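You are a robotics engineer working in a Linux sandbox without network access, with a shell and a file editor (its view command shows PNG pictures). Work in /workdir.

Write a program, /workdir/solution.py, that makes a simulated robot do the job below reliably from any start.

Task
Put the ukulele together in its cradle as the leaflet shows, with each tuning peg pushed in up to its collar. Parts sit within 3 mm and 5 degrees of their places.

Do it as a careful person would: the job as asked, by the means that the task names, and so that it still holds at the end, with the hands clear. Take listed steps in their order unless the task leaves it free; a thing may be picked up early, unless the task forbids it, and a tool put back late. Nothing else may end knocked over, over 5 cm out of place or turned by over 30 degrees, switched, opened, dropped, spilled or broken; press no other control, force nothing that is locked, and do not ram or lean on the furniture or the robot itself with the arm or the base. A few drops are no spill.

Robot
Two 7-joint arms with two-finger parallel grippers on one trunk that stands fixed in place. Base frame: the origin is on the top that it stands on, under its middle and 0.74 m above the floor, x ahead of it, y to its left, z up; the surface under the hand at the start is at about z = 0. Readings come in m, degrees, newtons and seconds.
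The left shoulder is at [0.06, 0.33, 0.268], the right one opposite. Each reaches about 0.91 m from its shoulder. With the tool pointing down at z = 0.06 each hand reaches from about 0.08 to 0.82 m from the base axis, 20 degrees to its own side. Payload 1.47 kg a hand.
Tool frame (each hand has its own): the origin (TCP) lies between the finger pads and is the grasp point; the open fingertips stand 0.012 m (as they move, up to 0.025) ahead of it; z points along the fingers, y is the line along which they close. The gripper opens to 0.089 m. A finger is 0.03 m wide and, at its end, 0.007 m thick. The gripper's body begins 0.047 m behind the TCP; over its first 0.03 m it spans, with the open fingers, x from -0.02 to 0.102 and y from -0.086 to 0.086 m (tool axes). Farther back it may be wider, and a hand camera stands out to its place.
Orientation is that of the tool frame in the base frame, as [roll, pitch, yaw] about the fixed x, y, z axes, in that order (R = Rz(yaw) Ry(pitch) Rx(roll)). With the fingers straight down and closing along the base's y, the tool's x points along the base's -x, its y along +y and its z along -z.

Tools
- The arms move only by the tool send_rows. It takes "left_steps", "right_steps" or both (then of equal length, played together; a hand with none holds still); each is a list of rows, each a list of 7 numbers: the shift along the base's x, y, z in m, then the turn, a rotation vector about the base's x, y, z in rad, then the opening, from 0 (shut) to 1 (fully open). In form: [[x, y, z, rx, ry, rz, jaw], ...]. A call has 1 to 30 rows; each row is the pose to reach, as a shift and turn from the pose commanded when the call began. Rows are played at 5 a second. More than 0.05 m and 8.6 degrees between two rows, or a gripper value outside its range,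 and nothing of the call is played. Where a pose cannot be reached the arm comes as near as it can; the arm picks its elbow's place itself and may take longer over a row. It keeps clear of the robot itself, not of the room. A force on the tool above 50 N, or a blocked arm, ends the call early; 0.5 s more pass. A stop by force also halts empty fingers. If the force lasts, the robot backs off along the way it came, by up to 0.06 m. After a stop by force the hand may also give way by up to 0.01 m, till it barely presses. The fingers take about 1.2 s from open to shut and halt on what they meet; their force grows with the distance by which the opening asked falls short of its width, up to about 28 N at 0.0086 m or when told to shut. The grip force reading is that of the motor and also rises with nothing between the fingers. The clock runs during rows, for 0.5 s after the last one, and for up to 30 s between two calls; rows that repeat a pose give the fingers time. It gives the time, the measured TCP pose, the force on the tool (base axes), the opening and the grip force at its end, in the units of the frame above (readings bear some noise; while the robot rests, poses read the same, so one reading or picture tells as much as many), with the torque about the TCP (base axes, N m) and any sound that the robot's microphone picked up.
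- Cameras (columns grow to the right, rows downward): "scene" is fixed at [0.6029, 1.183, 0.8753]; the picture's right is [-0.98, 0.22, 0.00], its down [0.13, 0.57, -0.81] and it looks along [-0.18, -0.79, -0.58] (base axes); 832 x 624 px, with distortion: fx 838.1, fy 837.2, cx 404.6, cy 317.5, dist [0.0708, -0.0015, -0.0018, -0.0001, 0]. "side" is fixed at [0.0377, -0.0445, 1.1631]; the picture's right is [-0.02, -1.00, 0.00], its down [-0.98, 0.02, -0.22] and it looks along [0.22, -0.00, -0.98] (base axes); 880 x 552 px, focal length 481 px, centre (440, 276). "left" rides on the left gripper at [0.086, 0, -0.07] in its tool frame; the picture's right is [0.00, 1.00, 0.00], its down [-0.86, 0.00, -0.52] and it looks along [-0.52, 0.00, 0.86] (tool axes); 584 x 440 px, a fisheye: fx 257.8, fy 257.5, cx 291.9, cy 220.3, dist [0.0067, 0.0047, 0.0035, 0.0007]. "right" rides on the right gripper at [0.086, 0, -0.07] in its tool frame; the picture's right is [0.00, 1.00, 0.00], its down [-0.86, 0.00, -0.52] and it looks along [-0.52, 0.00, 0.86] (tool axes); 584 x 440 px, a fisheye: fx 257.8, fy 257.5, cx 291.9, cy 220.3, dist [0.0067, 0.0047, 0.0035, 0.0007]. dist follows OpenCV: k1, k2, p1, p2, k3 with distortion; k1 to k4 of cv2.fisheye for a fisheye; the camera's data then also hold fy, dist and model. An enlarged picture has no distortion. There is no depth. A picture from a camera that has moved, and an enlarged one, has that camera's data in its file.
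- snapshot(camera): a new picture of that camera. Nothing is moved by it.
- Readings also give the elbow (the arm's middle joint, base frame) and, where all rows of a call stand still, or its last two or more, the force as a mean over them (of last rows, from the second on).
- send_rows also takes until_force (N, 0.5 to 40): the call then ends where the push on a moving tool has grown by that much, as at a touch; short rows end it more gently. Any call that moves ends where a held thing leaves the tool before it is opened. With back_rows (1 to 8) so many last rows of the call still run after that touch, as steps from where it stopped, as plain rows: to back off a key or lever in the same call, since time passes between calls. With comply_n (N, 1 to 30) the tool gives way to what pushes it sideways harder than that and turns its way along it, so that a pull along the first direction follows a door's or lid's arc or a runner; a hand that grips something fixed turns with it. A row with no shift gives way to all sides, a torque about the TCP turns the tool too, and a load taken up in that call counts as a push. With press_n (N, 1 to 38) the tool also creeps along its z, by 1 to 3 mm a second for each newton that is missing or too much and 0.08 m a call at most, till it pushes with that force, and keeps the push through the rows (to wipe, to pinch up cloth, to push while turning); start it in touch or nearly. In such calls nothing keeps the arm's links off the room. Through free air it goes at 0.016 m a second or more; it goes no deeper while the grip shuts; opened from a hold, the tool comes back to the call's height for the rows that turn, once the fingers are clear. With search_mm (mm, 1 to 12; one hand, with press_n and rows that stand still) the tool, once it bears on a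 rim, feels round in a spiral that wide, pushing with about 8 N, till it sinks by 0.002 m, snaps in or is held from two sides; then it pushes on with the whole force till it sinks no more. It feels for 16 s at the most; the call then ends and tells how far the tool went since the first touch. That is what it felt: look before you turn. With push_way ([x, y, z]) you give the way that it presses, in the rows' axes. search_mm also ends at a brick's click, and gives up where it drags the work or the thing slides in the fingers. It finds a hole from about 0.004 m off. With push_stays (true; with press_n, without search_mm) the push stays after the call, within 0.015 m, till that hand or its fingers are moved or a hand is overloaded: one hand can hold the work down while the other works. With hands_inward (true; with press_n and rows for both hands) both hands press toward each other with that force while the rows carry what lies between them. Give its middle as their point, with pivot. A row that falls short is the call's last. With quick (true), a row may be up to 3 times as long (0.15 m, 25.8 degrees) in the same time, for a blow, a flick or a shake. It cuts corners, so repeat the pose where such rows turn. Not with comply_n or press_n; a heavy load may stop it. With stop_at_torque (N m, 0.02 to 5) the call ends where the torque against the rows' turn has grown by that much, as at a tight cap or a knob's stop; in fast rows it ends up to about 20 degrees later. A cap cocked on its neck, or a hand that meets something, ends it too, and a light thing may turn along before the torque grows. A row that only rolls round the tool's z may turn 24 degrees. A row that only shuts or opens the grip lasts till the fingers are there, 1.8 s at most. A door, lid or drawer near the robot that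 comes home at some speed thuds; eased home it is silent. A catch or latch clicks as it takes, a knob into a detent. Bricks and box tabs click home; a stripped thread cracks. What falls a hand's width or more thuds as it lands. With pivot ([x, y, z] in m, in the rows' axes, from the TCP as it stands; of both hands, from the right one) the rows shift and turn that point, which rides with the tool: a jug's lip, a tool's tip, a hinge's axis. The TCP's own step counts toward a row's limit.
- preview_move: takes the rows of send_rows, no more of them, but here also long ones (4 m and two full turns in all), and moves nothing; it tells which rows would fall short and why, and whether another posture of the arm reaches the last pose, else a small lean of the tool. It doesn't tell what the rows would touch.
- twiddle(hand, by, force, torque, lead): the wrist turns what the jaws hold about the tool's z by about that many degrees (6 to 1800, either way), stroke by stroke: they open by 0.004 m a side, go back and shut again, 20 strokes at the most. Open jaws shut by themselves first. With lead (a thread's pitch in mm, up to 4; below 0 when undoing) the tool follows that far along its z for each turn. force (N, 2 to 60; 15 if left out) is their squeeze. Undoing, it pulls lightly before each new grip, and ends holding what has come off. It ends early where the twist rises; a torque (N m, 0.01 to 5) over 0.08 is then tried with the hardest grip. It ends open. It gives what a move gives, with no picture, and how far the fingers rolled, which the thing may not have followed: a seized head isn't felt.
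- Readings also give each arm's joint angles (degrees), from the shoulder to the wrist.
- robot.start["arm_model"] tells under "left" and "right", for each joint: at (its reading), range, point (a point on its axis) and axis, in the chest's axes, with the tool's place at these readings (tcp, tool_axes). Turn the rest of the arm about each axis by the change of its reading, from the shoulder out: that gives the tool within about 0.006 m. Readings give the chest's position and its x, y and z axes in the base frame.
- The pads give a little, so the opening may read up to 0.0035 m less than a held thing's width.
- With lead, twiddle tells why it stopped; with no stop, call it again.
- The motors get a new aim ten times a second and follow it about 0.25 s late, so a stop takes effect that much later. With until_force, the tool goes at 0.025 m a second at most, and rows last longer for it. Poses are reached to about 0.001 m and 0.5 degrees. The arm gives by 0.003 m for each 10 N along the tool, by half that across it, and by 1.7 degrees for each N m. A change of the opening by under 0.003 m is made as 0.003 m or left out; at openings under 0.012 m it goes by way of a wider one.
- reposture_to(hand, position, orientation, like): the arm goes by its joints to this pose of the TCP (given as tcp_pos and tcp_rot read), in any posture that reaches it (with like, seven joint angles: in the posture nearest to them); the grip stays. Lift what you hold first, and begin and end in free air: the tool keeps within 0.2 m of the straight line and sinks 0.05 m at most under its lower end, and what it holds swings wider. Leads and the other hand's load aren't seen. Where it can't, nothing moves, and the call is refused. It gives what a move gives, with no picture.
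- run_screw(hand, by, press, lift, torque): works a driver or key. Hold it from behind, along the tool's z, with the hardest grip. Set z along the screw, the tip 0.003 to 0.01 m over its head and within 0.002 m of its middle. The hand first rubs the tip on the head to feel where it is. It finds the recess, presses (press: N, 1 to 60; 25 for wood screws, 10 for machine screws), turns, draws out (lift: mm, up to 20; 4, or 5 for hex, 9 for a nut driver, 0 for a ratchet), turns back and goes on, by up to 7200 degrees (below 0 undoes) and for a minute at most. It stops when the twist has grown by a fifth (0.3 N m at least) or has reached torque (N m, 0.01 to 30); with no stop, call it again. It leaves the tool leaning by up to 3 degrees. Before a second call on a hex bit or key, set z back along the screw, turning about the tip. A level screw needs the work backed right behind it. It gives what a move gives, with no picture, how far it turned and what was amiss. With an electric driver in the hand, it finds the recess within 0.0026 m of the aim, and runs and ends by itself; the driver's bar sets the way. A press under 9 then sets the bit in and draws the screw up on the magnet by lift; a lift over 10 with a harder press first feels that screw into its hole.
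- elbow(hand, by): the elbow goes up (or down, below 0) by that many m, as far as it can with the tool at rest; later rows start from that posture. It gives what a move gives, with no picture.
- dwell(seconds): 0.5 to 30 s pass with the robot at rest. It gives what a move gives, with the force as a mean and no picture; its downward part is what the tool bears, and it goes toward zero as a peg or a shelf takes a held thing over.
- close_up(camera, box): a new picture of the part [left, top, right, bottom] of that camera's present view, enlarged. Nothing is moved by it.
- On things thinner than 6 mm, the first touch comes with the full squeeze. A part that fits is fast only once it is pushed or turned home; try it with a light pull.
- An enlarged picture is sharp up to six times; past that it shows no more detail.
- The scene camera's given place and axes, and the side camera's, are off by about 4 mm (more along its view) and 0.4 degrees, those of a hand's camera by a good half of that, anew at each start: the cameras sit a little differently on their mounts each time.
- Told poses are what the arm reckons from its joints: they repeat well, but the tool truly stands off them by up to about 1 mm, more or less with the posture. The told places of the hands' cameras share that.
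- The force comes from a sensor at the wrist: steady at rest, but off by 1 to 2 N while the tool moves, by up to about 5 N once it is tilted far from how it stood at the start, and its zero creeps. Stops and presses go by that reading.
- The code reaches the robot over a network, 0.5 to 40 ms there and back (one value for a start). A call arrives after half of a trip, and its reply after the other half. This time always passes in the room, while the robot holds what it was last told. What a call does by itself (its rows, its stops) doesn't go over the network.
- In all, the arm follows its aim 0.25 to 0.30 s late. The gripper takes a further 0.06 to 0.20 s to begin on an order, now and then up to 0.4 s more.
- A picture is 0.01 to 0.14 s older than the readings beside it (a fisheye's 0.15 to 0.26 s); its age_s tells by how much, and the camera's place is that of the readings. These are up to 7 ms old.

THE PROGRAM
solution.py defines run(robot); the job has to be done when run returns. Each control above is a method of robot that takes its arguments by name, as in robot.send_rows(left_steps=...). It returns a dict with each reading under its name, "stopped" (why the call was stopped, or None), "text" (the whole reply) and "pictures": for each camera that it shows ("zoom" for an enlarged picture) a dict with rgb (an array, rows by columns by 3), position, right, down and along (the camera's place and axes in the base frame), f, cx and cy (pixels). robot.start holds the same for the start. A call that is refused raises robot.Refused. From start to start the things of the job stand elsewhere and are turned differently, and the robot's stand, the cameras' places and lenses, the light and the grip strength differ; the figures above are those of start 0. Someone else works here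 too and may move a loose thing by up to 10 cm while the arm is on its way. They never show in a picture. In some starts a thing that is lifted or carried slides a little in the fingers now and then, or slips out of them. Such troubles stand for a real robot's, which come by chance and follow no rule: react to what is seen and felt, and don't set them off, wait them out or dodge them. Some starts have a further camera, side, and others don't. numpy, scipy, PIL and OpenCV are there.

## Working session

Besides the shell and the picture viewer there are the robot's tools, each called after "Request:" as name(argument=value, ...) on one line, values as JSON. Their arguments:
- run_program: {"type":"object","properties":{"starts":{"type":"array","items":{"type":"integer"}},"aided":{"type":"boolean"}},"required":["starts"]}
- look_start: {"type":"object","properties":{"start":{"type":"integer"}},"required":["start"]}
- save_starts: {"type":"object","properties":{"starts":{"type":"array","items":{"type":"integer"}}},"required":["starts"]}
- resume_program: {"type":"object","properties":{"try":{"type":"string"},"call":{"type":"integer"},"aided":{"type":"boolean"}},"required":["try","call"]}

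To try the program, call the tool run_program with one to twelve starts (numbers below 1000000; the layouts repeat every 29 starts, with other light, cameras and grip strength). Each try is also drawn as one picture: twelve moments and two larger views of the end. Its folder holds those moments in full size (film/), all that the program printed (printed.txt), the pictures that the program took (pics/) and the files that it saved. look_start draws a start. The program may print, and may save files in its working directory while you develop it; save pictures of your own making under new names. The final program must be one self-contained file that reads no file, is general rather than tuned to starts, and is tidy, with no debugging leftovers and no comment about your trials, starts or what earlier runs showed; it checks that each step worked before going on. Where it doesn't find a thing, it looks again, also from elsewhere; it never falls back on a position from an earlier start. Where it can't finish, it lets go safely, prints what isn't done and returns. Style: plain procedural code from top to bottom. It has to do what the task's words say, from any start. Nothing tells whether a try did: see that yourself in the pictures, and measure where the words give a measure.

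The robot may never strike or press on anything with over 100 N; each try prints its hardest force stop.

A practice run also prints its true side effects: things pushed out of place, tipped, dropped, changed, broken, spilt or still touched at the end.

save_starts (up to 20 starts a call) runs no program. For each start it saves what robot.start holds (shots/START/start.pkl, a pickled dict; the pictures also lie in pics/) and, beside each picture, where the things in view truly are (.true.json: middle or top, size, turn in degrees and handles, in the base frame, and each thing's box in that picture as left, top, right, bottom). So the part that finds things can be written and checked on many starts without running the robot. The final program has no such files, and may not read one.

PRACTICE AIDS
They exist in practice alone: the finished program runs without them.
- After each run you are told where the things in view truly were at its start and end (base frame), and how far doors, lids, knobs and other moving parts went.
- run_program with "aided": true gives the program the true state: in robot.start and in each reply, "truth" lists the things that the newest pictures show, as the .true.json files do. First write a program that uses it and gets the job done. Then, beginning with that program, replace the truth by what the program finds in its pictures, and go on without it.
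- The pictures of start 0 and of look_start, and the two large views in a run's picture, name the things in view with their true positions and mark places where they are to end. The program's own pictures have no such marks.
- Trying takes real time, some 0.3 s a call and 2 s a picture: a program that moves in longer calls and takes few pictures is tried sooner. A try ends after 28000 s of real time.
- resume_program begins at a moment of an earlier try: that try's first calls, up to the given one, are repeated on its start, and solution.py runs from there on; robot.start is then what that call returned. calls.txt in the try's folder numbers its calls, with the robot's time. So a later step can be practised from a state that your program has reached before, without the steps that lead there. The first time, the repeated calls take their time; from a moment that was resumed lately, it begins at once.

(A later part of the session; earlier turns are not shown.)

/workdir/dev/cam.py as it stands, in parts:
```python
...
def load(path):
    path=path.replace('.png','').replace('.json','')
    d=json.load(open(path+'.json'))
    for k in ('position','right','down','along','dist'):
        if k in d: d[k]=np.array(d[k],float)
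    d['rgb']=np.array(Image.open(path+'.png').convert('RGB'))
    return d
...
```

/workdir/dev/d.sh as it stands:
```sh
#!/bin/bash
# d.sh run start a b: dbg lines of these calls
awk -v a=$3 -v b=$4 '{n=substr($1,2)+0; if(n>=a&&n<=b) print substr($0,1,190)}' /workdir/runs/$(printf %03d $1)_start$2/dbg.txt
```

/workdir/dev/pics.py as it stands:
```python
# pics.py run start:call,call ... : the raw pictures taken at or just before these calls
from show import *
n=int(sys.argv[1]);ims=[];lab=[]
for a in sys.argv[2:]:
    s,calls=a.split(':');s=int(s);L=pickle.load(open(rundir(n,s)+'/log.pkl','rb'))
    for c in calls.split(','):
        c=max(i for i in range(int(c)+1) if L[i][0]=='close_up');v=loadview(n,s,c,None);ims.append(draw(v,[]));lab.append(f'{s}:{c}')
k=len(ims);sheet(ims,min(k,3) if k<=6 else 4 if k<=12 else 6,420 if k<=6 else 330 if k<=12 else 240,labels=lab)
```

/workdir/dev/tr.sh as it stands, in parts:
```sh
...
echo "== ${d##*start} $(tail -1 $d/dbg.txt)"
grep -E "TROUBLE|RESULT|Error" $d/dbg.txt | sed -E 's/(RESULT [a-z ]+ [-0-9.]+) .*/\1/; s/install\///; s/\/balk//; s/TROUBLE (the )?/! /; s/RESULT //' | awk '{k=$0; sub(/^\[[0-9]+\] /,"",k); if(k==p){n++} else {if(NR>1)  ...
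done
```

```bash
cd /workdir/dev; cat lg.py | head -30; python3 - <<'E'
import pickle
for s in (116,117,118,120,124,125,128,129,131,143):
    L=pickle.load(open(f'/workdir/runs/023_start{s}/log.pkl','rb'))
    for i,e in enumerate(L):
        r=e[2]
        st=r.get('stopped') if isinstance(r,dict) else 'REF '+str(r)
        if st and 'touch' not in st and 'has grown' not in st and not (s==117 and i>635): print(s,i,e[0],st[:150].replace('the commanded pose is now the measured one',''))
E
```

```text
# lg.py run start from to [hand]: prints the calls
import sys,pickle,numpy as np
n,s,a,b=map(int,sys.argv[1:5]);L=pickle.load(open('/workdir/runs/%03d_start%d/log.pkl'%(n,s),'rb'))
f=lambda x,d=0:' '.join(f'{v:.{d}f}' for v in x)
for i in range(a,min(b+1,len(L))):
    name,kw,r=L[i]
    if name=='close_up': continue
    h=kw.get('hand') or ('left' if 'left_steps' in kw else 'right' if 'right_steps' in kw else None)
    if h is None: continue
    o={k:v for k,v in kw.items() if k not in('hand','position','orientation','like','push_way') and 'steps' not in k}
    t=f'{i} {name[:4]} {h[0]} '+(f"like[{f(kw['like'])}] " if 'like' in kw else f"n{len(kw[h+'_steps'])}[{f(np.array(kw[h+'_steps'][-1][:3])*1e3,1)}] " if name=='send_rows' else '')+(str(o) if o else '')
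    if 'refused' in r: print(t,'REFUSED',r['refused'][:60]);continue
    print(t,f"p[{f(np.array(r[h+'_tcp_pos'])*1e3,1)}]",f"q[{f(r[h+'_joint angles'])}]" if '-f' not in sys.argv else f"r[{f(r[h+'_tcp_rot'],1)}] F[{f(r[h+'_wrist_force'],1)}] M[{f(r[h+'_moment'],2)}] o{r[h+'_opening']*1e3:.1f}",(r.get('stopped') or '')[:50])
116 116 send_rows stopped in row 18 (right hand): the force on the tool changed by as much as was asked; the commanded pose now lies on the row's line, as far along as 
116 150 send_rows stopped in row 24 (left hand): the force on the tool changed by as much as was asked; the commanded pose now lies on the row's line, as far along as t
116 195 send_rows stopped in row 28 (left hand): the force on the tool changed by as much as was asked; the commanded pose now lies on the row's line, as far along as t
116 242 send_rows stopped in row 7 (left hand): the force on the tool changed by as much as was asked; the commanded pose now lies on the row's line, as far along as th
116 285 send_rows stopped in row 5 (left hand): the force on the tool changed by as much as was asked; the commanded pose now lies on the row's line, as far along as th
116 327 send_rows stopped in row 10 (left hand): the force on the tool changed by as much as was asked; the commanded pose now lies on the row's line, as far along as t
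116 370 send_rows stopped in row 7 (right hand): the force on the tool changed by as much as was asked; the commanded pose now lies on the row's line, as far along as t
116 374 send_rows stopped in row 3 (right hand): the force on the tool changed by as much as was asked; the commanded pose now lies on the row's line, as far along as t
116 433 send_rows stopped in row 6 (left hand): the force on the tool changed by as much as was asked; the commanded pose now lies on the row's line, as far along as th
116 480 send_rows stopped in row 4 (right hand): the force on the tool changed by as much as was asked; the commanded pose now lies on the row's line, as far along as t
116 563 send_rows stopped in row 4 (left hand): the force on the tool changed by as much as was asked; the commanded pose now lies on the row's line, as far along as th
116 1254 reposture_to stopped (left hand): the force on the tool passed its limit at 62 N (the readings are from after the stop); 
116 1257 send_rows stopped in row 20 (left hand): the force on the tool changed by as much as was asked; the commanded pose now lies on the row's line, as far along as t
117 131 send_rows stopped in row 17 (right hand): the force on the tool changed by as much as was asked; the commanded pose now lies on the row's line, as far along as 
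117 165 send_rows stopped in row 23 (left hand): the force on the tool changed by as much as was asked; the commanded pose now lies on the row's line, as far along as t
117 210 send_rows stopped in row 29 (left hand): the force on the tool changed by as much as was asked; the commanded pose now lies on the row's line, as far along as t
117 257 send_rows stopped in row 7 (left hand): the force on the tool changed by as much as was asked; the commanded pose now lies on the row's line, as far along as th
117 299 send_rows stopped in row 6 (left hand): the force on the tool changed by as much as was asked; the commanded pose now lies on the row's line, as far along as th
117 368 send_rows stopped in row 11 (right hand): the force on the tool changed by as much as was asked; the commanded pose now lies on the row's line, as far along as 
117 396 send_rows stopped in row 20 (right hand): the force on the tool changed by as much as was asked; the commanded pose now lies on the row's line, as far along as 
117 555 send_rows stopped in row 22 (right hand): the force on the tool changed by as much as was asked; the commanded pose now lies on the row's line, as far along as 
117 592 send_rows stopped in row 6 (right hand): the force on the tool changed by as much as was asked; the commanded pose now lies on the row's line, as far along as t
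117 633 send_rows stopped in row 1 (right hand): the arm was blocked; 
117 635 send_rows stopped in row 3 (right hand): the arm was blocked (forearm on something outside); 
118 117 send_rows stopped in row 17 (right hand): the force on the tool changed by as much as was asked; the commanded pose now lies on the row's line, as far along as 
118 174 send_rows stopped in row 25 (left hand): the force on the tool changed by as much as was asked; the commanded pose now lies on the row's line, as far along as t
118 218 send_rows stopped in row 29 (left hand): the force on the tool changed by as much as was asked; the commanded pose now lies on the row's line, as far along as t
118 265 send_rows stopped in row 8 (left hand): the force on the tool changed by as much as was asked; the commanded pose now lies on the row's line, as far along as th
118 307 send_rows stopped in row 4 (left hand): the force on the tool changed by as much as was asked; the commanded pose now lies on the row's line, as far along as th
118 349 send_rows stopped in row 8 (left hand): the force on the tool changed by as much as was asked; the commanded pose now lies on the row's line, as far along as th
118 388 send_rows stopped in row 12 (left hand): the force on the tool changed by as much as was asked; the commanded pose now lies on the row's line, as far along as t
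118 391 send_rows stopped in row 3 (left hand): the force on the tool changed by as much as was asked; the commanded pose now lies on the row's line, as far along as th
118 405 send_rows stopped in row 3 (left hand): the force on the tool changed by as much as was asked; the commanded pose now lies on the row's line, as far along as th
118 466 send_rows stopped in row 5 (left hand): the force on the tool changed by as much as was asked; the commanded pose now lies on the row's line, as far along as th
118 513 send_rows stopped in row 5 (right hand): the force on the tool changed by as much as was asked; the commanded pose now lies on the row's line, as far along as t
118 596 send_rows stopped in row 6 (left hand): the force on the tool changed by as much as was asked; the commanded pose now lies on the row's line, as far along as th
118 753 send_rows stopped in row 23 (right hand): the force on the tool changed by as much as was asked; the commanded pose now lies on the row's line, as far along as 
118 1041 send_rows stopped in row 2 (right hand): the force on the tool changed by as much as was asked; the commanded pose now lies on the row's line, as far along as t
118 1055 send_rows stopped in row 4 (right hand): the force on the tool changed by as much as was asked; the commanded pose now lies on the row's line, as far along as t
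118 1067 send_rows stopped in row 12 (right hand): the force on the tool changed by as much as was asked; the commanded pose now lies on the row's line, as far along as 
118 1070 send_rows stopped in row 5 (right hand): the force on the tool changed by as much as was asked; the commanded pose now lies on the row's line, as far along as t
118 1085 send_rows stopped in row 8 (right hand): the force on the tool changed by as much as was asked; the commanded pose now lies on the row's line, as far along as t
118 1100 send_rows stopped in row 5 (right hand): the force on the tool changed by as much as was asked; the commanded pose now lies on the row's line, as far along as t
118 1112 send_rows stopped in row 23 (right hand): the force on the tool changed by as much as was asked; the commanded pose now lies on the row's line, as far along as 
118 1151 send_rows stopped in row 3 (right hand): the force on the tool changed by as much as was asked; the commanded pose now lies on the row's line, as far along as t
120 115 send_rows stopped in row 16 (right hand): the force on the tool changed by as much as was asked; the commanded pose now lies on the row's line, as far along as 
120 148 send_rows stopped in row 24 (left hand): the force on the tool changed by as much as was asked; the commanded pose now lies on the row's line, as far along as t
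120 192 send_rows stopped in row 28 (left hand): the force on the tool changed by as much as was asked; the commanded pose now lies on the row's line, as far along as t
120 239 send_rows stopped in row 7 (left hand): the force on the tool changed by as much as was asked; the commanded pose now lies on the row's line, as far along as th
120 281 send_rows stopped in row 5 (left hand): the force on the tool changed by as much as was asked; the commanded pose now lies on the row's line, as far along as th
120 323 send_rows stopped in row 10 (right hand): the force on the tool changed by as much as was asked; the commanded pose now lies on the row's line, as far along as 
120 327 send_rows stopped in row 3 (right hand): the force on the tool changed by as much as was asked; the commanded pose now lies on the row's line, as far along as t
120 352 reposture_to stopped (right hand): the force on the tool passed its limit at 98 N (the readings are from after the stop); the commanded pose is now the measured on
120 360 reposture_to stopped (right hand): the force on the tool passed its limit at 62 N (the readings are from after the stop); the commanded pose is now the measured on
120 403 send_rows stopped in row 8 (right hand): the force on the tool changed by as much as was asked; the commanded pose now lies on the row's line, as far along as t
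120 407 send_rows stopped in row 5 (right hand): the force on the tool changed by as much as was asked; the commanded pose now lies on the row's line, as far along as t
120 488 send_rows stopped in row 6 (right hand): the force on the tool changed by as much as was asked; the commanded pose now lies on the row's line, as far along as t
120 534 send_rows stopped in row 6 (left hand): the force on the tool changed by as much as was asked; the commanded pose now lies on the row's line, as far along as th
120 581 send_rows stopped in row 5 (right hand): the force on the tool changed by as much as was asked; the commanded pose now lies on the row's line, as far along as t
120 772 send_rows stopped in row 24 (right hand): the force on the tool changed by as much as was asked; the commanded pose now lies on the row's line, as far along as 
120 1164 send_rows stopped in row 6 (right hand): the force on the tool changed by as much as was asked; the commanded pose now lies on the row's line, as far along as t
124 118 send_rows stopped in row 16 (left hand): the force on the tool changed by as much as was asked; the commanded pose now lies on the row's line, as far along as t
124 148 send_rows stopped in row 19 (left hand): the force on the tool changed by as much as was asked; the commanded pose now lies on the row's line, as far along as t
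124 171 send_rows stopped in row 20 (left hand): the force on the tool changed by as much as was asked; the commanded pose now lies on the row's line, as far along as t
124 215 send_rows stopped in row 29 (left hand): the force on the tool changed by as much as was asked; the commanded pose now lies on the row's line, as far along as t
124 262 send_rows stopped in row 6 (left hand): the force on the tool changed by as much as was asked; the commanded pose now lies on the row's line, as far along as th
124 311 send_rows stopped in row 12 (right hand): the force on the tool passed its limit at 130 N (the readings are from after the stop); the commanded pose is now the 
124 375 send_rows stopped in row 10 (left hand): the force on the tool changed by as much as was asked; the commanded pose now lies on the row's line, as far along as t
124 417 send_rows stopped in row 4 (left hand): the force on the tool changed by as much as was asked; the commanded pose now lies on the row's line, as far along as th
124 476 send_rows stopped in row 6 (left hand): the force on the tool changed by as much as was asked; the commanded pose now lies on the row's line, as far along as th
124 518 send_rows stopped in row 4 (left hand): the force on the tool changed by as much as was asked; the commanded pose now lies on the row's line, as far along as th
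124 603 send_rows stopped in row 6 (left hand): the force on the tool changed by as much as was asked; the commanded pose now lies on the row's line, as far along as th
124 659 send_rows stopped in row 25 (left hand): the force on the tool changed by as much as was asked; the commanded pose now lies on the row's line, as far along as t
124 902 send_rows stopped in row 17 (right hand): the force on the tool changed by as much as was asked; the commanded pose now lies on the row's line, as far along as 
124 1082 send_rows stopped in row 6 (right hand): the force on the tool changed by as much as was asked; the commanded pose now lies on the row's line, as far along as t
125 118 send_rows stopped in row 17 (left hand): the force on the tool changed by as much as was asked; the commanded pose now lies on the row's line, as far along as t
125 202 send_rows stopped in row 29 (left hand): the force on the tool changed by as much as was asked; the commanded pose now lies on the row's line, as far along as t
125 249 send_rows stopped in row 6 (left hand): the force on the tool changed by as much as was asked; the commanded pose now lies on the row's line, as far along as th
125 296 send_rows stopped in row 7 (right hand): the force on the tool changed by as much as was asked; the commanded pose now lies on the row's line, as far along as t
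125 340 send_rows stopped in row 11 (right hand): the force on the tool changed by as much as was asked; the commanded pose now lies on the row's line, as far along as 
125 382 send_rows stopped in row 6 (right hand): the force on the tool changed by as much as was asked; the commanded pose now lies on the row's line, as far along as t
128 115 send_rows stopped in row 18 (right hand): the force on the tool changed by as much as was asked; the commanded pose now lies on the row's line, as far along as 
128 169 send_rows stopped in row 28 (left hand): the force on the tool changed by as much as was asked; the commanded pose now lies on the row's line, as far along as t
128 217 send_rows stopped in row 6 (left hand): the force on the tool changed by as much as was asked; the commanded pose now lies on the row's line, as far along as th
128 263 send_rows stopped in row 5 (right hand): the force on the tool changed by as much as was asked; the commanded pose now lies on the row's line, as far along as t
128 305 send_rows stopped in row 11 (right hand): the force on the tool changed by as much as was asked; the commanded pose now lies on the row's line, as far along as 
128 347 send_rows stopped in row 6 (right hand): the force on the tool changed by as much as was asked; the commanded pose now lies on the row's line, as far along as t
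128 402 send_rows stopped in row 6 (right hand): the force on the tool changed by as much as was asked; the commanded pose now lies on the row's line, as far along as t
128 446 send_rows stopped in row 4 (right hand): the force on the tool changed by as much as was asked; the commanded pose now lies on the row's line, as far along as t
128 637 send_rows stopped in row 24 (right hand): the force on the tool changed by as much as was asked; the commanded pose now lies on the row's line, as far along as 
128 909 send_rows stopped in row 20 (left hand): the force on the tool changed by as much as was asked; the commanded pose now lies on the row's line, as far along as t
128 1132 send_rows stopped in row 25 (left hand): the force on the tool changed by as much as was asked; the commanded pose now lies on the row's line, as far along as t
128 1158 reposture_to stopped (left hand): the force on the tool passed its limit at 52 N (the readings are from after the stop); 
128 1163 send_rows stopped in row 21 (left hand): the force on the tool changed by as much as was asked; the commanded pose now lies on the row's line, as far along as t
128 1192 send_rows stopped in row 7 (right hand): the force on the tool changed by as much as was asked; the commanded pose now lies on the row's line, as far along as t
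129 119 send_rows stopped in row 16 (left hand): the force on the tool changed by as much as was asked; the commanded pose now lies on the row's line, as far along as t
129 149 send_rows stopped in row 23 (left hand): the force on the tool changed by as much as was asked; the commanded pose now lies on the row's line, as far along as t
129 193 send_rows stopped in row 28 (left hand): the force on the tool changed by as much as was asked; the commanded pose now lies on the row's line, as far along as t
129 240 send_rows stopped in row 6 (left hand): the force on the tool changed by as much as was asked; the commanded pose now lies on the row's line, as far along as th
129 282 send_rows stopped in row 4 (left hand): the force on the tool changed by as much as was asked; the commanded pose now lies on the row's line, as far along as th
129 329 send_rows stopped in row 11 (right hand): the force on the tool changed by as much as was asked; the commanded pose now lies on the row's line, as far along as 
129 374 send_rows stopped in row 10 (right hand): the force on the tool changed by as much as was asked; the commanded pose now lies on the row's line, as far along as 
129 454 send_rows stopped in row 4 (left hand): the force on the tool changed by as much as was asked; the commanded pose now lies on the row's line, as far along as th
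129 500 send_rows stopped in row 5 (right hand): the force on the tool changed by as much as was asked; the commanded pose now lies on the row's line, as far along as t
129 528 send_rows stopped in row 24 (right hand): the force on the tool changed by as much as was asked; the commanded pose now lies on the row's line, as far along as 
129 609 send_rows stopped in row 8 (right hand): the force on the tool changed by as much as was asked; the commanded pose now lies on the row's line, as far along as t
129 733 send_rows stopped in row 22 (right hand): the force on the tool changed by as much as was asked; the commanded pose now lies on the row's line, as far along as 
131 118 send_rows stopped in row 16 (left hand): the force on the tool changed by as much as was asked; the commanded pose now lies on the row's line, as far along as t
131 167 reposture_to stopped (left hand): the held thing left the tool; 
131 225 send_rows stopped in row 29 (left hand): the force on the tool changed by as much as was asked; the commanded pose now lies on the row's line, as far along as t
131 252 send_rows stopped in row 7 (left hand): the held thing left the tool; 
131 302 send_rows stopped in row 7 (left hand): the force on the tool changed by as much as was asked; the commanded pose now lies on the row's line, as far along as th
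131 368 send_rows stopped in row 6 (left hand): the force on the tool changed by as much as was asked; the commanded pose now lies on the row's line, as far along as th
131 413 send_rows stopped in row 10 (right hand): the force on the tool changed by as much as was asked; the commanded pose now lies on the row's line, as far along as 
131 438 reposture_to stopped (right hand): the held thing left the tool; 
143 120 send_rows stopped in row 18 (right hand): the force on the tool changed by as much as was asked; the commanded pose now lies on the row's line, as far along as 
143 154 send_rows stopped in row 23 (left hand): the force on the tool changed by as much as was asked; the commanded pose now lies on the row's line, as far along as t
143 198 send_rows stopped in row 28 (left hand): the force on the tool changed by as much as was asked; the commanded pose now lies on the row's line, as far along as t
143 245 send_rows stopped in row 7 (left hand): the force on the tool changed by as much as was asked; the commanded pose now lies on the row's line, as far along as th
143 288 send_rows stopped in row 3 (left hand): the force on the tool changed by as much as was asked; the commanded pose now lies on the row's line, as far along as th
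143 320 send_rows stopped in row 5 (right hand): the held thing left the tool; 
143 391 send_rows stopped in row 9 (left hand): the force on the tool changed by as much as was asked; the commanded pose now lies on the row's line, as far along as th
143 394 send_rows stopped in row 12 (left hand): the force on the tool changed by as much as was asked; the commanded pose now lies on the row's line, as far along as t
```

```bash
cd /workdir/dev; ./d.sh 23 124 275 315 | cut -c1-200; python3 lg.py 23 124 300 312 -f; python3 lg.py 23 124 310 311; python3 pics.py 23 124:293,308,309
```

```text
[282] locate rosette [0.85 0.85] [71.11 -181.78 11.63][0.04 -0.02 2.34] moved [1.62 1.85]
[282] plan rosette right True 8.2 0.35 57.8 66.8 [0.0 0.0 15.99][180.0 0.0 -0.0] [147.0 -10.0 -52.0 165.0 159.0 -23.0 -112.0]
[287] grasped 57.5 57.8 [-0.4 0.7 1.0]
[289] held 0.91 [-0.45 0.19 0.34 0.08 -0.34 0.01]
[292] REFUSED reposture_to it found no way there; nothing moved
[294] REFUSED reposture_to it found no way there; nothing moved
[300] sight 1 [0.85 0.87] host [0.58 0.37 -0.31 0.1 0.08 -0.28] part [0.88 0.02 -0.01 -0.08 0.1 0.02]
[306] sight 2 [0.83 0.87] host [-0.07 -0.12 -0.34 0.01 0.02 -0.01] part [0.5 -0.48 -0.16 0.01 0.14 -0.07]
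[309] sight 2 [0.81 0.86] host [0.19 -0.16 0.11 -0.02 -0.01 0.0] part [-0.38 0.13 -0.15 0.05 -0.07 -0.02]
[311] SAYS stopped in row 12 (right hand): the force on the tool passed its limit at 130 N (the readings are from after the stop)
[311] TROUBLE the rosette slipped out of the fingers @ install/lower_in/glide/send/take_readings
301 send r n5[-48.3 -49.7 -0.1]  p[269.3 85.3 145.1] r[-180.0 -0.2 135.0] F[-0.4 0.2 0.3] M[-0.04 -0.06 -0.03] o57.5 
302 repo l like[26 12 -9 116 22 83 28]  p[401.2 134.7 155.8] r[-179.9 35.0 20.2] F[0.2 1.3 -0.4] M[-0.15 0.05 0.09] o88.3 
304 send r n11[-0.0 0.1 -41.5]  p[269.7 85.8 103.9] r[-179.9 -0.2 134.6] F[-0.5 0.5 0.3] M[-0.07 -0.08 -0.01] o57.5 
307 send r n4[0.5 -0.1 -8.5]  p[269.5 86.0 94.9] r[-179.9 -0.2 134.6] F[-0.5 0.4 0.3] M[-0.06 -0.08 -0.02] o56.7 
310 send r n4[-0.0 -0.1 -1.9]  p[269.5 85.9 94.3] r[-179.9 -0.2 134.5] F[-0.2 0.2 0.4] M[-0.03 -0.03 -0.01] o56.7 
311 send r n13[0.1 -0.1 -7.0] {'until_force': 3} p[271.8 86.8 90.6] r[-180.0 -0.1 134.5] F[0.3 0.3 5.7] M[-0.10 -0.10 0.05] o37.5 stopped in row 12 (right hand): the force on the t
312 repo l like[-35 -22 0 90 0 112 0]  p[309.0 503.7 511.7] r[179.9 0.2 35.1] F[0.5 -0.4 -0.5] M[0.07 0.07 0.00] o88.3 
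310 send r n4[-0.0 -0.1 -1.9]  p[269.5 85.9 94.3] q[60 10 3 128 -1 41 -71] 
311 send r n13[0.1 -0.1 -7.0] {'until_force': 3} p[271.8 86.8 90.6] q[60 11 3 128 -1 41 -71] stopped in row 12 (right hand): the force on the t
```

View /workdir/tmp/a.png

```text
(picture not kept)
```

```bash
cd /workdir/dev; ./d.sh 23 124 312 335 | cut -c1-200; for s in 116 117 118 120 124 125 128 129; do echo $s $(grep -h "review" ../runs/023_start$s/dbg.txt | sed -E 's/review //; s/ \[.*//; s/string //' | tr '\n' ' ' | sed -E 's/(\[[0-9]+\]) ([a-z]+ [0-9.]+) \1/\1 \2/g;s/(\[[0-9]+\]) ([a-z 0-9.]+) \1/\1 \2/g;s/(\[[0-9]+\]) ([a-z 0-9.]+) \1/\1 \2/g'); done; python3 pics.py 23 118:1005,1030 120:420,438 124:1025,1032
```

```text
[329] found rosette [(0.6, [271.0, 88.0, 65.0])]
116 [394] rosette 0.81 bridge 0.6 saddle 0.9 [1290] rosette 0.82 bridge 0.66 saddle 0.9 [1302] guide 0.75 peg 0.86 peg 0.86 peg 0.77 peg 0.75
117 [612] rosette 0.86 bridge 0.58 saddle 0.9
118 [429] rosette 0.8 bridge 0.61 saddle 0.84 [983] rosette 0.26 bridge 0.62 saddle 0.86 [995] guide 0.63 peg 0.75 peg 0.73 peg 0.67 peg 0.67
120 [427] rosette 0.35 bridge 0.57 saddle 0.74 [1108] rosette 0.32 bridge 0.6 saddle 0.83 [1120] guide 0.77 peg 0.78 peg 0.79 peg 0.78 peg 0.76
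124 [440] rosette 0.82 bridge 0.59 saddle 0.9 [1019] rosette 0.3 bridge 0.56 saddle 0.93 [1035] guide 0.69 peg 0.73 peg 0.7 peg 0.71 peg 0.72
125 [416] rosette 0.85 bridge 0.67 saddle 0.87
128 [367] rosette 0.85 bridge 0.64 saddle 0.87 [1034] rosette 0.9 bridge 0.67 saddle 0.94 [1046] guide 0.67 peg 0.84 peg 0.81 peg 0.65 peg 0.69
129 [408] rosette 0.83 bridge 0.62 saddle 0.8
```

View /workdir/tmp/a.png

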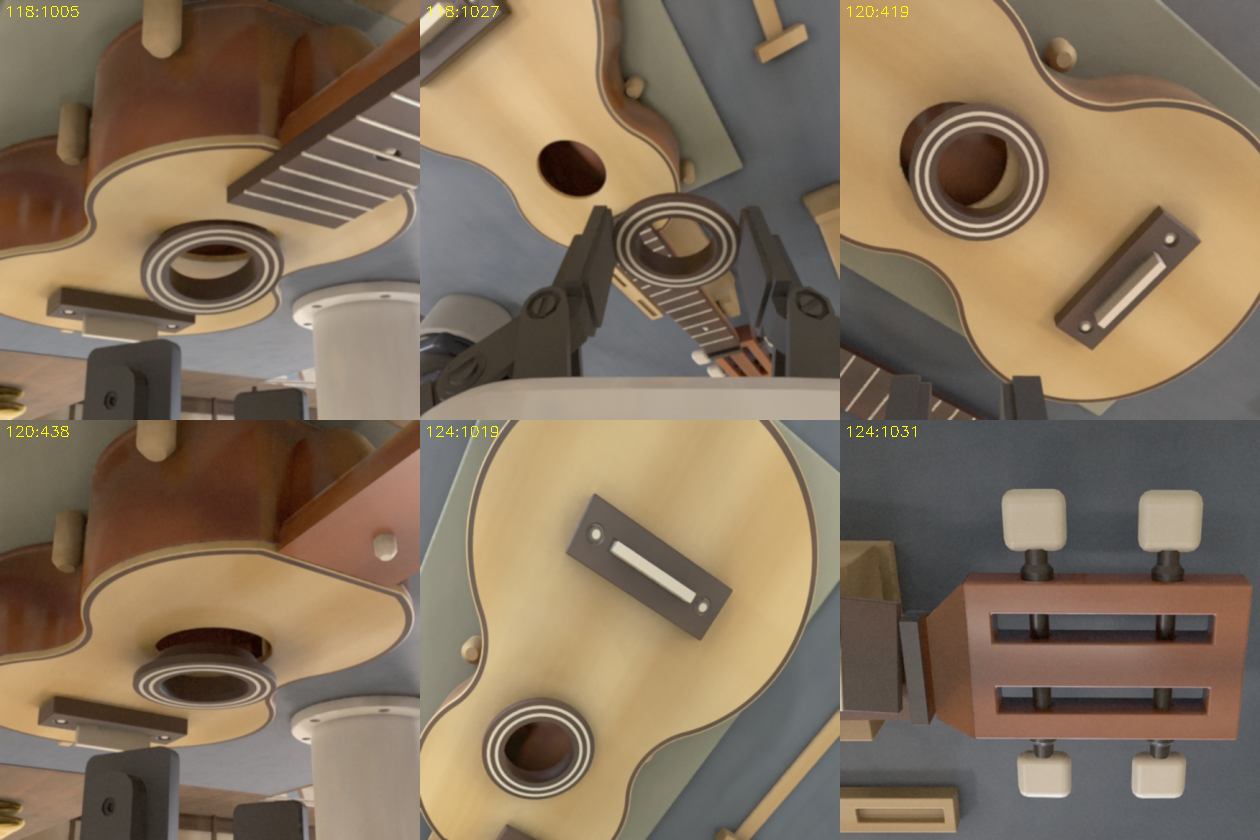

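```bash
cd /workdir/dev; ./d.sh 23 118 1000 1160 | grep -vE "SAYS" | cut -c1-135 | awk 'NR<=14 || /fed|felt|seen|TROUBLE|plan/'; echo; ./d.sh 23 124 1036 1095 | grep -v SAYS| cut -c1-135
```

```text
[1005] sight 2 [0.86 0.45] host [-0.81 0.11 0.56 0.1 0.09 0.34] part [2.8 -6.17 -7.48 13.9 9.81 -0.52]
[1005] plan rosette right True 4.99 0.6 57.8 66.8 [-5.0 0.0 15.99][180.0 0.0 180.0] [59.0 19.0 -2.0 120.0 26.0 34.0 -84.0]
[1015] locate rosette [0.9] [319.53 143.11 72.51][-9.49 17.7 -106.08] moved [1.75 4.95]
[1015] plan rosette right True 4.88 0.6 57.8 66.8 [5.0 -0.0 15.99][180.0 0.0 -0.0] [55.0 17.0 3.0 124.0 29.0 27.0 -72.0]
[1020] grasped 58.1 57.8 [0.8 -0.4 0.5]
[1022] held 0.88 [-0.07 0.91 -0.34 -0.79 0.09 -0.18]
[1027] sight 1 [0.92 0.77] host [0.02 -0.18 0.03 0.02 0.02 0.05] part [0.56 0.13 -0.61 -0.14 0.42 -0.03]
[1033] sight 2 [0.88 0.81] host [-0.05 0.12 -0.22 -0.02 0.05 0.02] part [0.42 -0.1 -0.32 -0.0 0.14 0.05]
[1036] sight 2 [0.87 0.82] host [-0.06 -0.07 0.02 -0.01 0.05 0.01] part [-0.36 -0.02 0.08 0.02 -0.04 0.01]
[1038] fed 4.86 of 8 [0.34 0.46 4.85 0.03 0.01 0.04]
[1040] sight 2 [0.88 0.82] host [0.01 -0.0 -0.22 0.0 -0.0 -0.01] part [0.1 -0.05 0.12 -0.08 0.1 0.03]
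[1040] seen 5.0 [0.32 0.58 4.94 0.07 -0.11 0.03]
[1041] fed 5.0 of 8 [0.12 0.28 4.94 0.07 -0.11 0.03]
[1043] sight 2 [0.87 0.83] host [0.01 -0.07 -0.04 -0.0 0.01 -0.0] part [0.01 0.05 -0.0 0.04 -0.05 0.0]
[1043] seen 5.02 [0.16 0.33 4.99 0.05 -0.06 0.03]
[1052] fed 5.0 of 8 [0.71 0.4 4.94 0.2 -0.09 -0.04]
[1054] seen 5.04 [0.55 0.34 4.95 0.21 -0.18 -0.05]
[1055] fed 5.03 of 8 [0.32 0.0 4.86 0.06 -0.44 -0.05]
[1056] felt 5.02 [1.8 0.0 2.6]
[1058] seen 5.09 [0.63 0.18 5.0 0.18 -0.19 -0.09]
[1067] fed 5.07 of 8 [0.29 0.04 5.02 0.06 0.13 -0.25]
[1069] seen 5.16 [0.3 -0.01 5.1 0.15 -0.01 -0.25]
[1070] fed 5.16 of 8 [0.4 0.49 5.1 0.15 -0.01 -0.25]
[1071] felt 5.1 [1.9 -0.5 2.8]
[1073] seen 5.08 [0.43 -0.39 4.98 0.24 -0.21 -0.31]
[1082] fed 4.9 of 8 [-0.38 0.21 4.81 0.12 -0.2 0.19]
[1084] seen 5.07 [-0.4 0.49 4.94 0.3 -0.25 0.12]
[1085] fed 5.23 of 8 [-0.23 0.69 5.17 -0.1 -0.14 0.12]
[1086] felt 5.17 [2.1 -0.8 2.6]
[1088] seen 5.07 [0.33 -0.5 4.93 -0.29 -0.23 0.09]
[1097] fed 4.96 of 8 [0.12 0.19 4.9 0.18 -0.08 0.05]
[1099] seen 5.07 [0.16 0.16 5.0 0.2 -0.14 0.06]
[1100] fed 5.15 of 8 [0.01 -0.1 5.12 -0.07 0.01 -0.14]
[1101] felt 4.99 [1.8 -1.2 2.8]
[1103] seen 5.1 [0.76 -0.14 4.97 0.23 -0.27 -0.29]
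[1104] TROUBLE the rosette does not go in @ install/lower_in
[1117] plan rosette right True 4.9 0.6 57.8 66.8 [-5.0 0.0 15.99][180.0 0.0 180.0] [56.0 17.0 3.0 124.0 29.0 27.0 -72.0]
[1125] plan rosette right True 4.38 0.6 57.8 66.8 [-5.0 0.0 15.99][180.0 0.0 180.0] [55.0 18.0 3.0 122.0 22.0 30.0 -64.0]
[1148] fed 4.49 of 8 [-0.02 0.57 4.45 -0.08 -0.13 -0.05]
[1150] seen 4.31 [-0.05 0.7 4.25 -0.08 -0.17 -0.06]
[1151] fed 4.38 of 8 [-0.08 0.51 4.35 -0.03 -0.08 -0.06]
[1153] seen 4.39 [-0.09 0.52 4.32 -0.17 -0.09 -0.06]

[1046] sight 2 [0.7 0.87] host [-0.16 0.32 -0.63 -0.08 -0.06 0.23] part [4.72 2.85 -6.06 -7.41 13.58 -0.85]
[1046] plan rosette right True 4.45 0.6 57.8 66.8 [5.0 0.0 15.99][180.0 0.0 180.0] [51.0 12.0 8.0 127.0 20.0 44.0 72.0]
[1056] locate rosette [0.89] [265.65 88.19 73.54][10.46 11.46 16.0] moved [0.92 1.27]
[1056] plan rosette right True 3.98 0.6 57.8 66.8 [5.0 0.0 15.99][180.0 0.0 180.0] [58.0 12.0 0.0 127.0 22.0 45.0 72.0]
[1061] grasped 57.2 57.8 [-0.4 0.7 0.6]
[1063] held 0.93 [-1.07 0.61 0.26 -0.55 0.1 0.07]
[1068] sight 1 [0.79 0.89] host [-0.63 0.05 0.25 0.01 -0.04 -0.01] part [1.49 -0.4 0.34 0.09 0.11 -0.09]
[1074] sight 2 [0.72 0.87] host [0.31 -0.01 -0.16 0.05 -0.05 -0.01] part [-0.1 -0.07 -0.46 -0.08 0.02 -0.01]
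[1077] sight 2 [0.68 0.87] host [-0.06 -0.13 -0.23 0.03 -0.03 -0.01] part [0.14 -0.14 0.27 -0.02 0.01 -0.01]
[1079] fed 3.19 of 8 [-0.22 -0.09 3.12 0.08 0.17 0.11]
[1081] sight 2 [0.71 0.89] host [0.29 0.16 0.17 0.03 -0.02 0.01] part [-0.49 0.1 -0.1 0.03 -0.05 0.04]
[1081] seen 3.11 [-0.06 -0.02 3.05 0.04 0.14 0.06]
[1082] fed 1.6 of 8 [0.26 0.19 1.52 0.05 -0.27 0.06]
[1084] sight 2 [0.7 0.89] host [-0.09 0.0 0.02 0.02 -0.01 0.01] part [0.37 0.0 -0.11 0.02 -0.04 -0.01]
[1084] seen 1.7 [-0.01 0.09 1.6 0.03 -0.3 0.06]
[1088] sight 2 [0.71 0.93] host [0.04 -0.08 -0.18 -0.0 0.0 0.0] part [-0.07 -0.01 2.17 0.02 0.45 -0.24]
[1088] RESULT rosette -0.32 [0.09 0.15 -0.39 -0.08 0.15 0.3]
[1093] real 4035.71 cpu 532.86
```

```bash
cd /workdir/dev; ./d.sh 23 116 535 640 | grep -vE "SAYS|squeeze" | cut -c1-150;  ./d.sh 23 116 535 590 | grep -E "squeeze" | awk '{printf "%s/%s ",$3,$4}'; python3 show.py 23 116:556,566,587
```

```text
[537] unwound [-1.1 -0.4 0.4] [0.8 0.4 -1.2]
[539] sight 2 [0.79 0.92] host [1.33 0.47 0.61 0.01 -0.05 0.36] part [-0.04 0.15 0.18 0.13 -0.42 0.23]
[539] seen 16.15 [-16.14 -0.4 -1.34 -0.36 -0.27 -0.63]
[551] unwound [-1.8 -1.8 1.0] [1.8 -0.1 0.8]
[553] sight 2 [0.77 0.87] host [0.24 -0.57 -0.38 0.04 0.07 0.24] part [0.24 -0.15 -0.26 0.11 -0.2 0.06]
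[553] seen 8.81 [-8.79 -0.35 -1.07 -0.5 -0.65 -1.33]
[557] sight 2 [0.76 0.87] host [0.55 -0.28 -0.71 0.15 0.36 -0.36] part [0.58 0.31 -0.39 -0.05 0.4 -0.0]
[557] stance right 2.32 [15.0 0.0 16.21][180.0 0.0 -0.0] [40.0 -41.0 5.0 167.0 5.0 53.0 -140.0]
[561] stance left 2.73 [21.16 8.11 13.5][150.0 16.0 0.0] [53.0 20.0 -6.0 113.0 50.0 45.0 16.0]
[580] unwound [-1.6 -0.3 0.5] [2.0 -1.2 0.1]
[582] astray 0.75 2.03
[587] sight 2 [0.76 0.0] host [-0.13 0.15 0.13 -0.12 0.03 -0.56] part [0.0 -0.0 0.0 0.0 0.0 0.0]
[587] TROUBLE the peg is not at its seat @ install/sight_seat/miss
[609] found peg [(0.3, [298.0, -161.0, 15.0]), (0.22, [289.0, -153.0, 64.0])]
[609] plan peg left True 5.04 0.25 21 30.0 [-24.5 0.0 20.93][180.0 0.0 180.0] [71.0 26.0 -4.0 118.0 0.0 31.0 -112.0]
[617] locate peg [0.22] [295.94 -163.18 15.0][3.17 -1.67 -1.61] moved [3.7 7.28]
[617] TROUBLE the peg is not where it was seen @ install/fetch/pick_up/inspect/locate/miss
[635] found peg [(0.24, [539.0, -79.0, 20.0]), (0.24, [293.0, -154.0, 39.0])]
6.2/10.0 8.4/10.0 0.0/0.0 0.0/1.29 0.0/1.98 0.09/3.87 0.2/5.9 0.29/8.46 0.49/7.28 1.39/8.97 2.49/9.76 3.29/10.26 5.89/9.66 7.8/9.17 0.0/0.0 0.0/1.81 0.19/3.5 0.69/5.0 0.3/6.4 0.31/6.71 0.6/7.8 1.5/8.6 2.7/8.79 4.7/8.89 6.2/8.69 8.69/9.09 9.9/9.79 9.69/13.38 9.8/14.51 9.7/14.82 9.8/16.51 Traceback (most recent call last):
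  File "/workdir/dev/show.py", line 25, in <module>
    for v in (e[0].views() if e else [loadview(n,s,c,None)]):
                                      ~~~~~~~~^^^^^^^^^^^^
  File "/workdir/dev/show.py", line 8, in loadview
    L,F=_c[d];c=load(F[call]);c.update(hand=L[call][1]['camera'],tag='wide',i=call);v=mk(c)
                     ~^^^^^^
KeyError: 566
```

View /workdir/tmp/a.png

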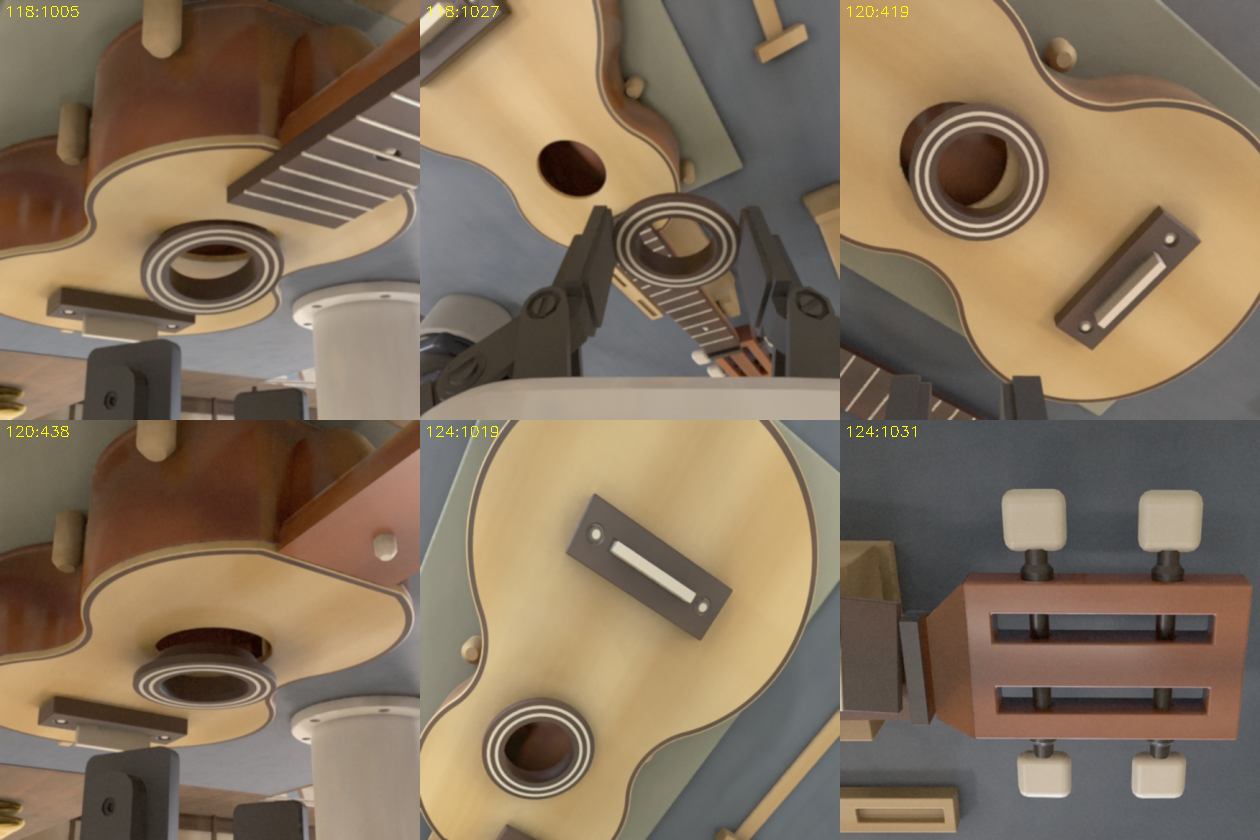

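```bash
cd /workdir/dev; cat > pg.sh <<'E'
#!/bin/bash
# pg.sh run start a b: compact log with squeezes on one line
/workdir/dev/d.sh "$@" | grep -vE "SAYS|unwound|grasped|REFUSED" | awk '/squeeze/{printf "%s/%.0f ",$3,$4; q=1; next} {if(q)print ""; q=0; if($2=="sight")print $1,$2,$4,$5; else if($2=="stance")print $1,$2,$3,$4; else print substr($0,1,110)}'
E
chmod +x pg.sh; ./pg.sh 23 116 785 870; echo; ./pg.sh 23 129 790 828; echo;  ./pg.sh 23 128 1046 1097; python3 show.py 23 128:904,1127,1096 116:826 2>&1 | tail -1
```

```text
6.79/12 7.2/12 
[789] sight [0.53 0.83]
[789] seen 5.48 [-5.42 0.98 -1.96 -0.73 -5.51 -1.32]
[793] sight [0.54 0.91]
[793] stance left 0.31
[797] stance right 5.16
0.0/0 0.0/1 1.58/2 2.19/3 3.1/5 3.48/6 3.88/7 3.99/9 4.1/9 3.8/11 4.2/12 4.21/13 4.51/13 4.41/16 4.71/17 5.01/17 5.51/19 14.99/13 
[821] astray 0.57 -5.35
[826] sight [0.8 0.91]
[826] RESULT peg 4.4 [-4.34 0.64 -1.28 0.67 -3.17 -2.36]
[826] TROUBLE the peg is not home @ install
[845] sight [0.78 0.83]
[845] stance left 1.16
[852] stance right 6.65
0.0/0 0.0/0 1.03/3 1.71/4 1.89/5 2.4/7 2.6/8 2.39/9 2.5/10 2.5/11 2.7/12 2.8/13 
[793] stance right 4.93
0.0/0 0.0/1 0.19/3 1.0/5 2.09/5 3.6/6 3.7/7 3.8/9 4.55/9 4.74/10 5.84/10 8.02/10 9.32/11 10.92/10 11.93/11 14.02/11 15.62/11 17.92/11 
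[820] astray 0.61 -3.55
[825] sight [0.83 0.93]
[825] RESULT peg 6.8 [-6.8 0.34 -1.12 -0.13 -1.32 0.28]
[825] TROUBLE the peg is not home @ install

[1046] review string guide 0.67 [3.91 2.01 0.27 0.98 0.97 -0.37]
[1046] review peg 0.84 [0.64 1.71 0.8 -0.54 0.48 -0.96]
[1046] review peg 0.81 [-5.26 1.87 1.02 -0.58 -0.24 -0.88]
[1046] review peg 0.65 [0.75 1.44 0.71 -0.23 0.78 -0.52]
[1046] review peg 0.69 [1.54 -0.22 0.51 -0.22 0.44 0.02]
[1054] sight [0.86 0.77]
[1054] RESULT string guide -0.12 [-2.36 -0.39 -0.2 2.93 -0.17 0.09]
[1056] TROUBLE no arm can look there @ install/vantage
[1067] sight [0.85 0.64]
[1067] stance left 1.23
[1073] stance right 3.92
0.0/0 0.0/0 0.0/0 0.88/0 3.38/0 3.78/3 4.08/4 4.38/5 7.08/6 
[1091] astray 0.56 -0.5
[1096] sight [0.63 0.99]
[1096] RESULT peg -5.7 [5.74 0.3 -1.46 -1.59 -2.64 -2.09]
[1096] TROUBLE the peg is not home @ install
```

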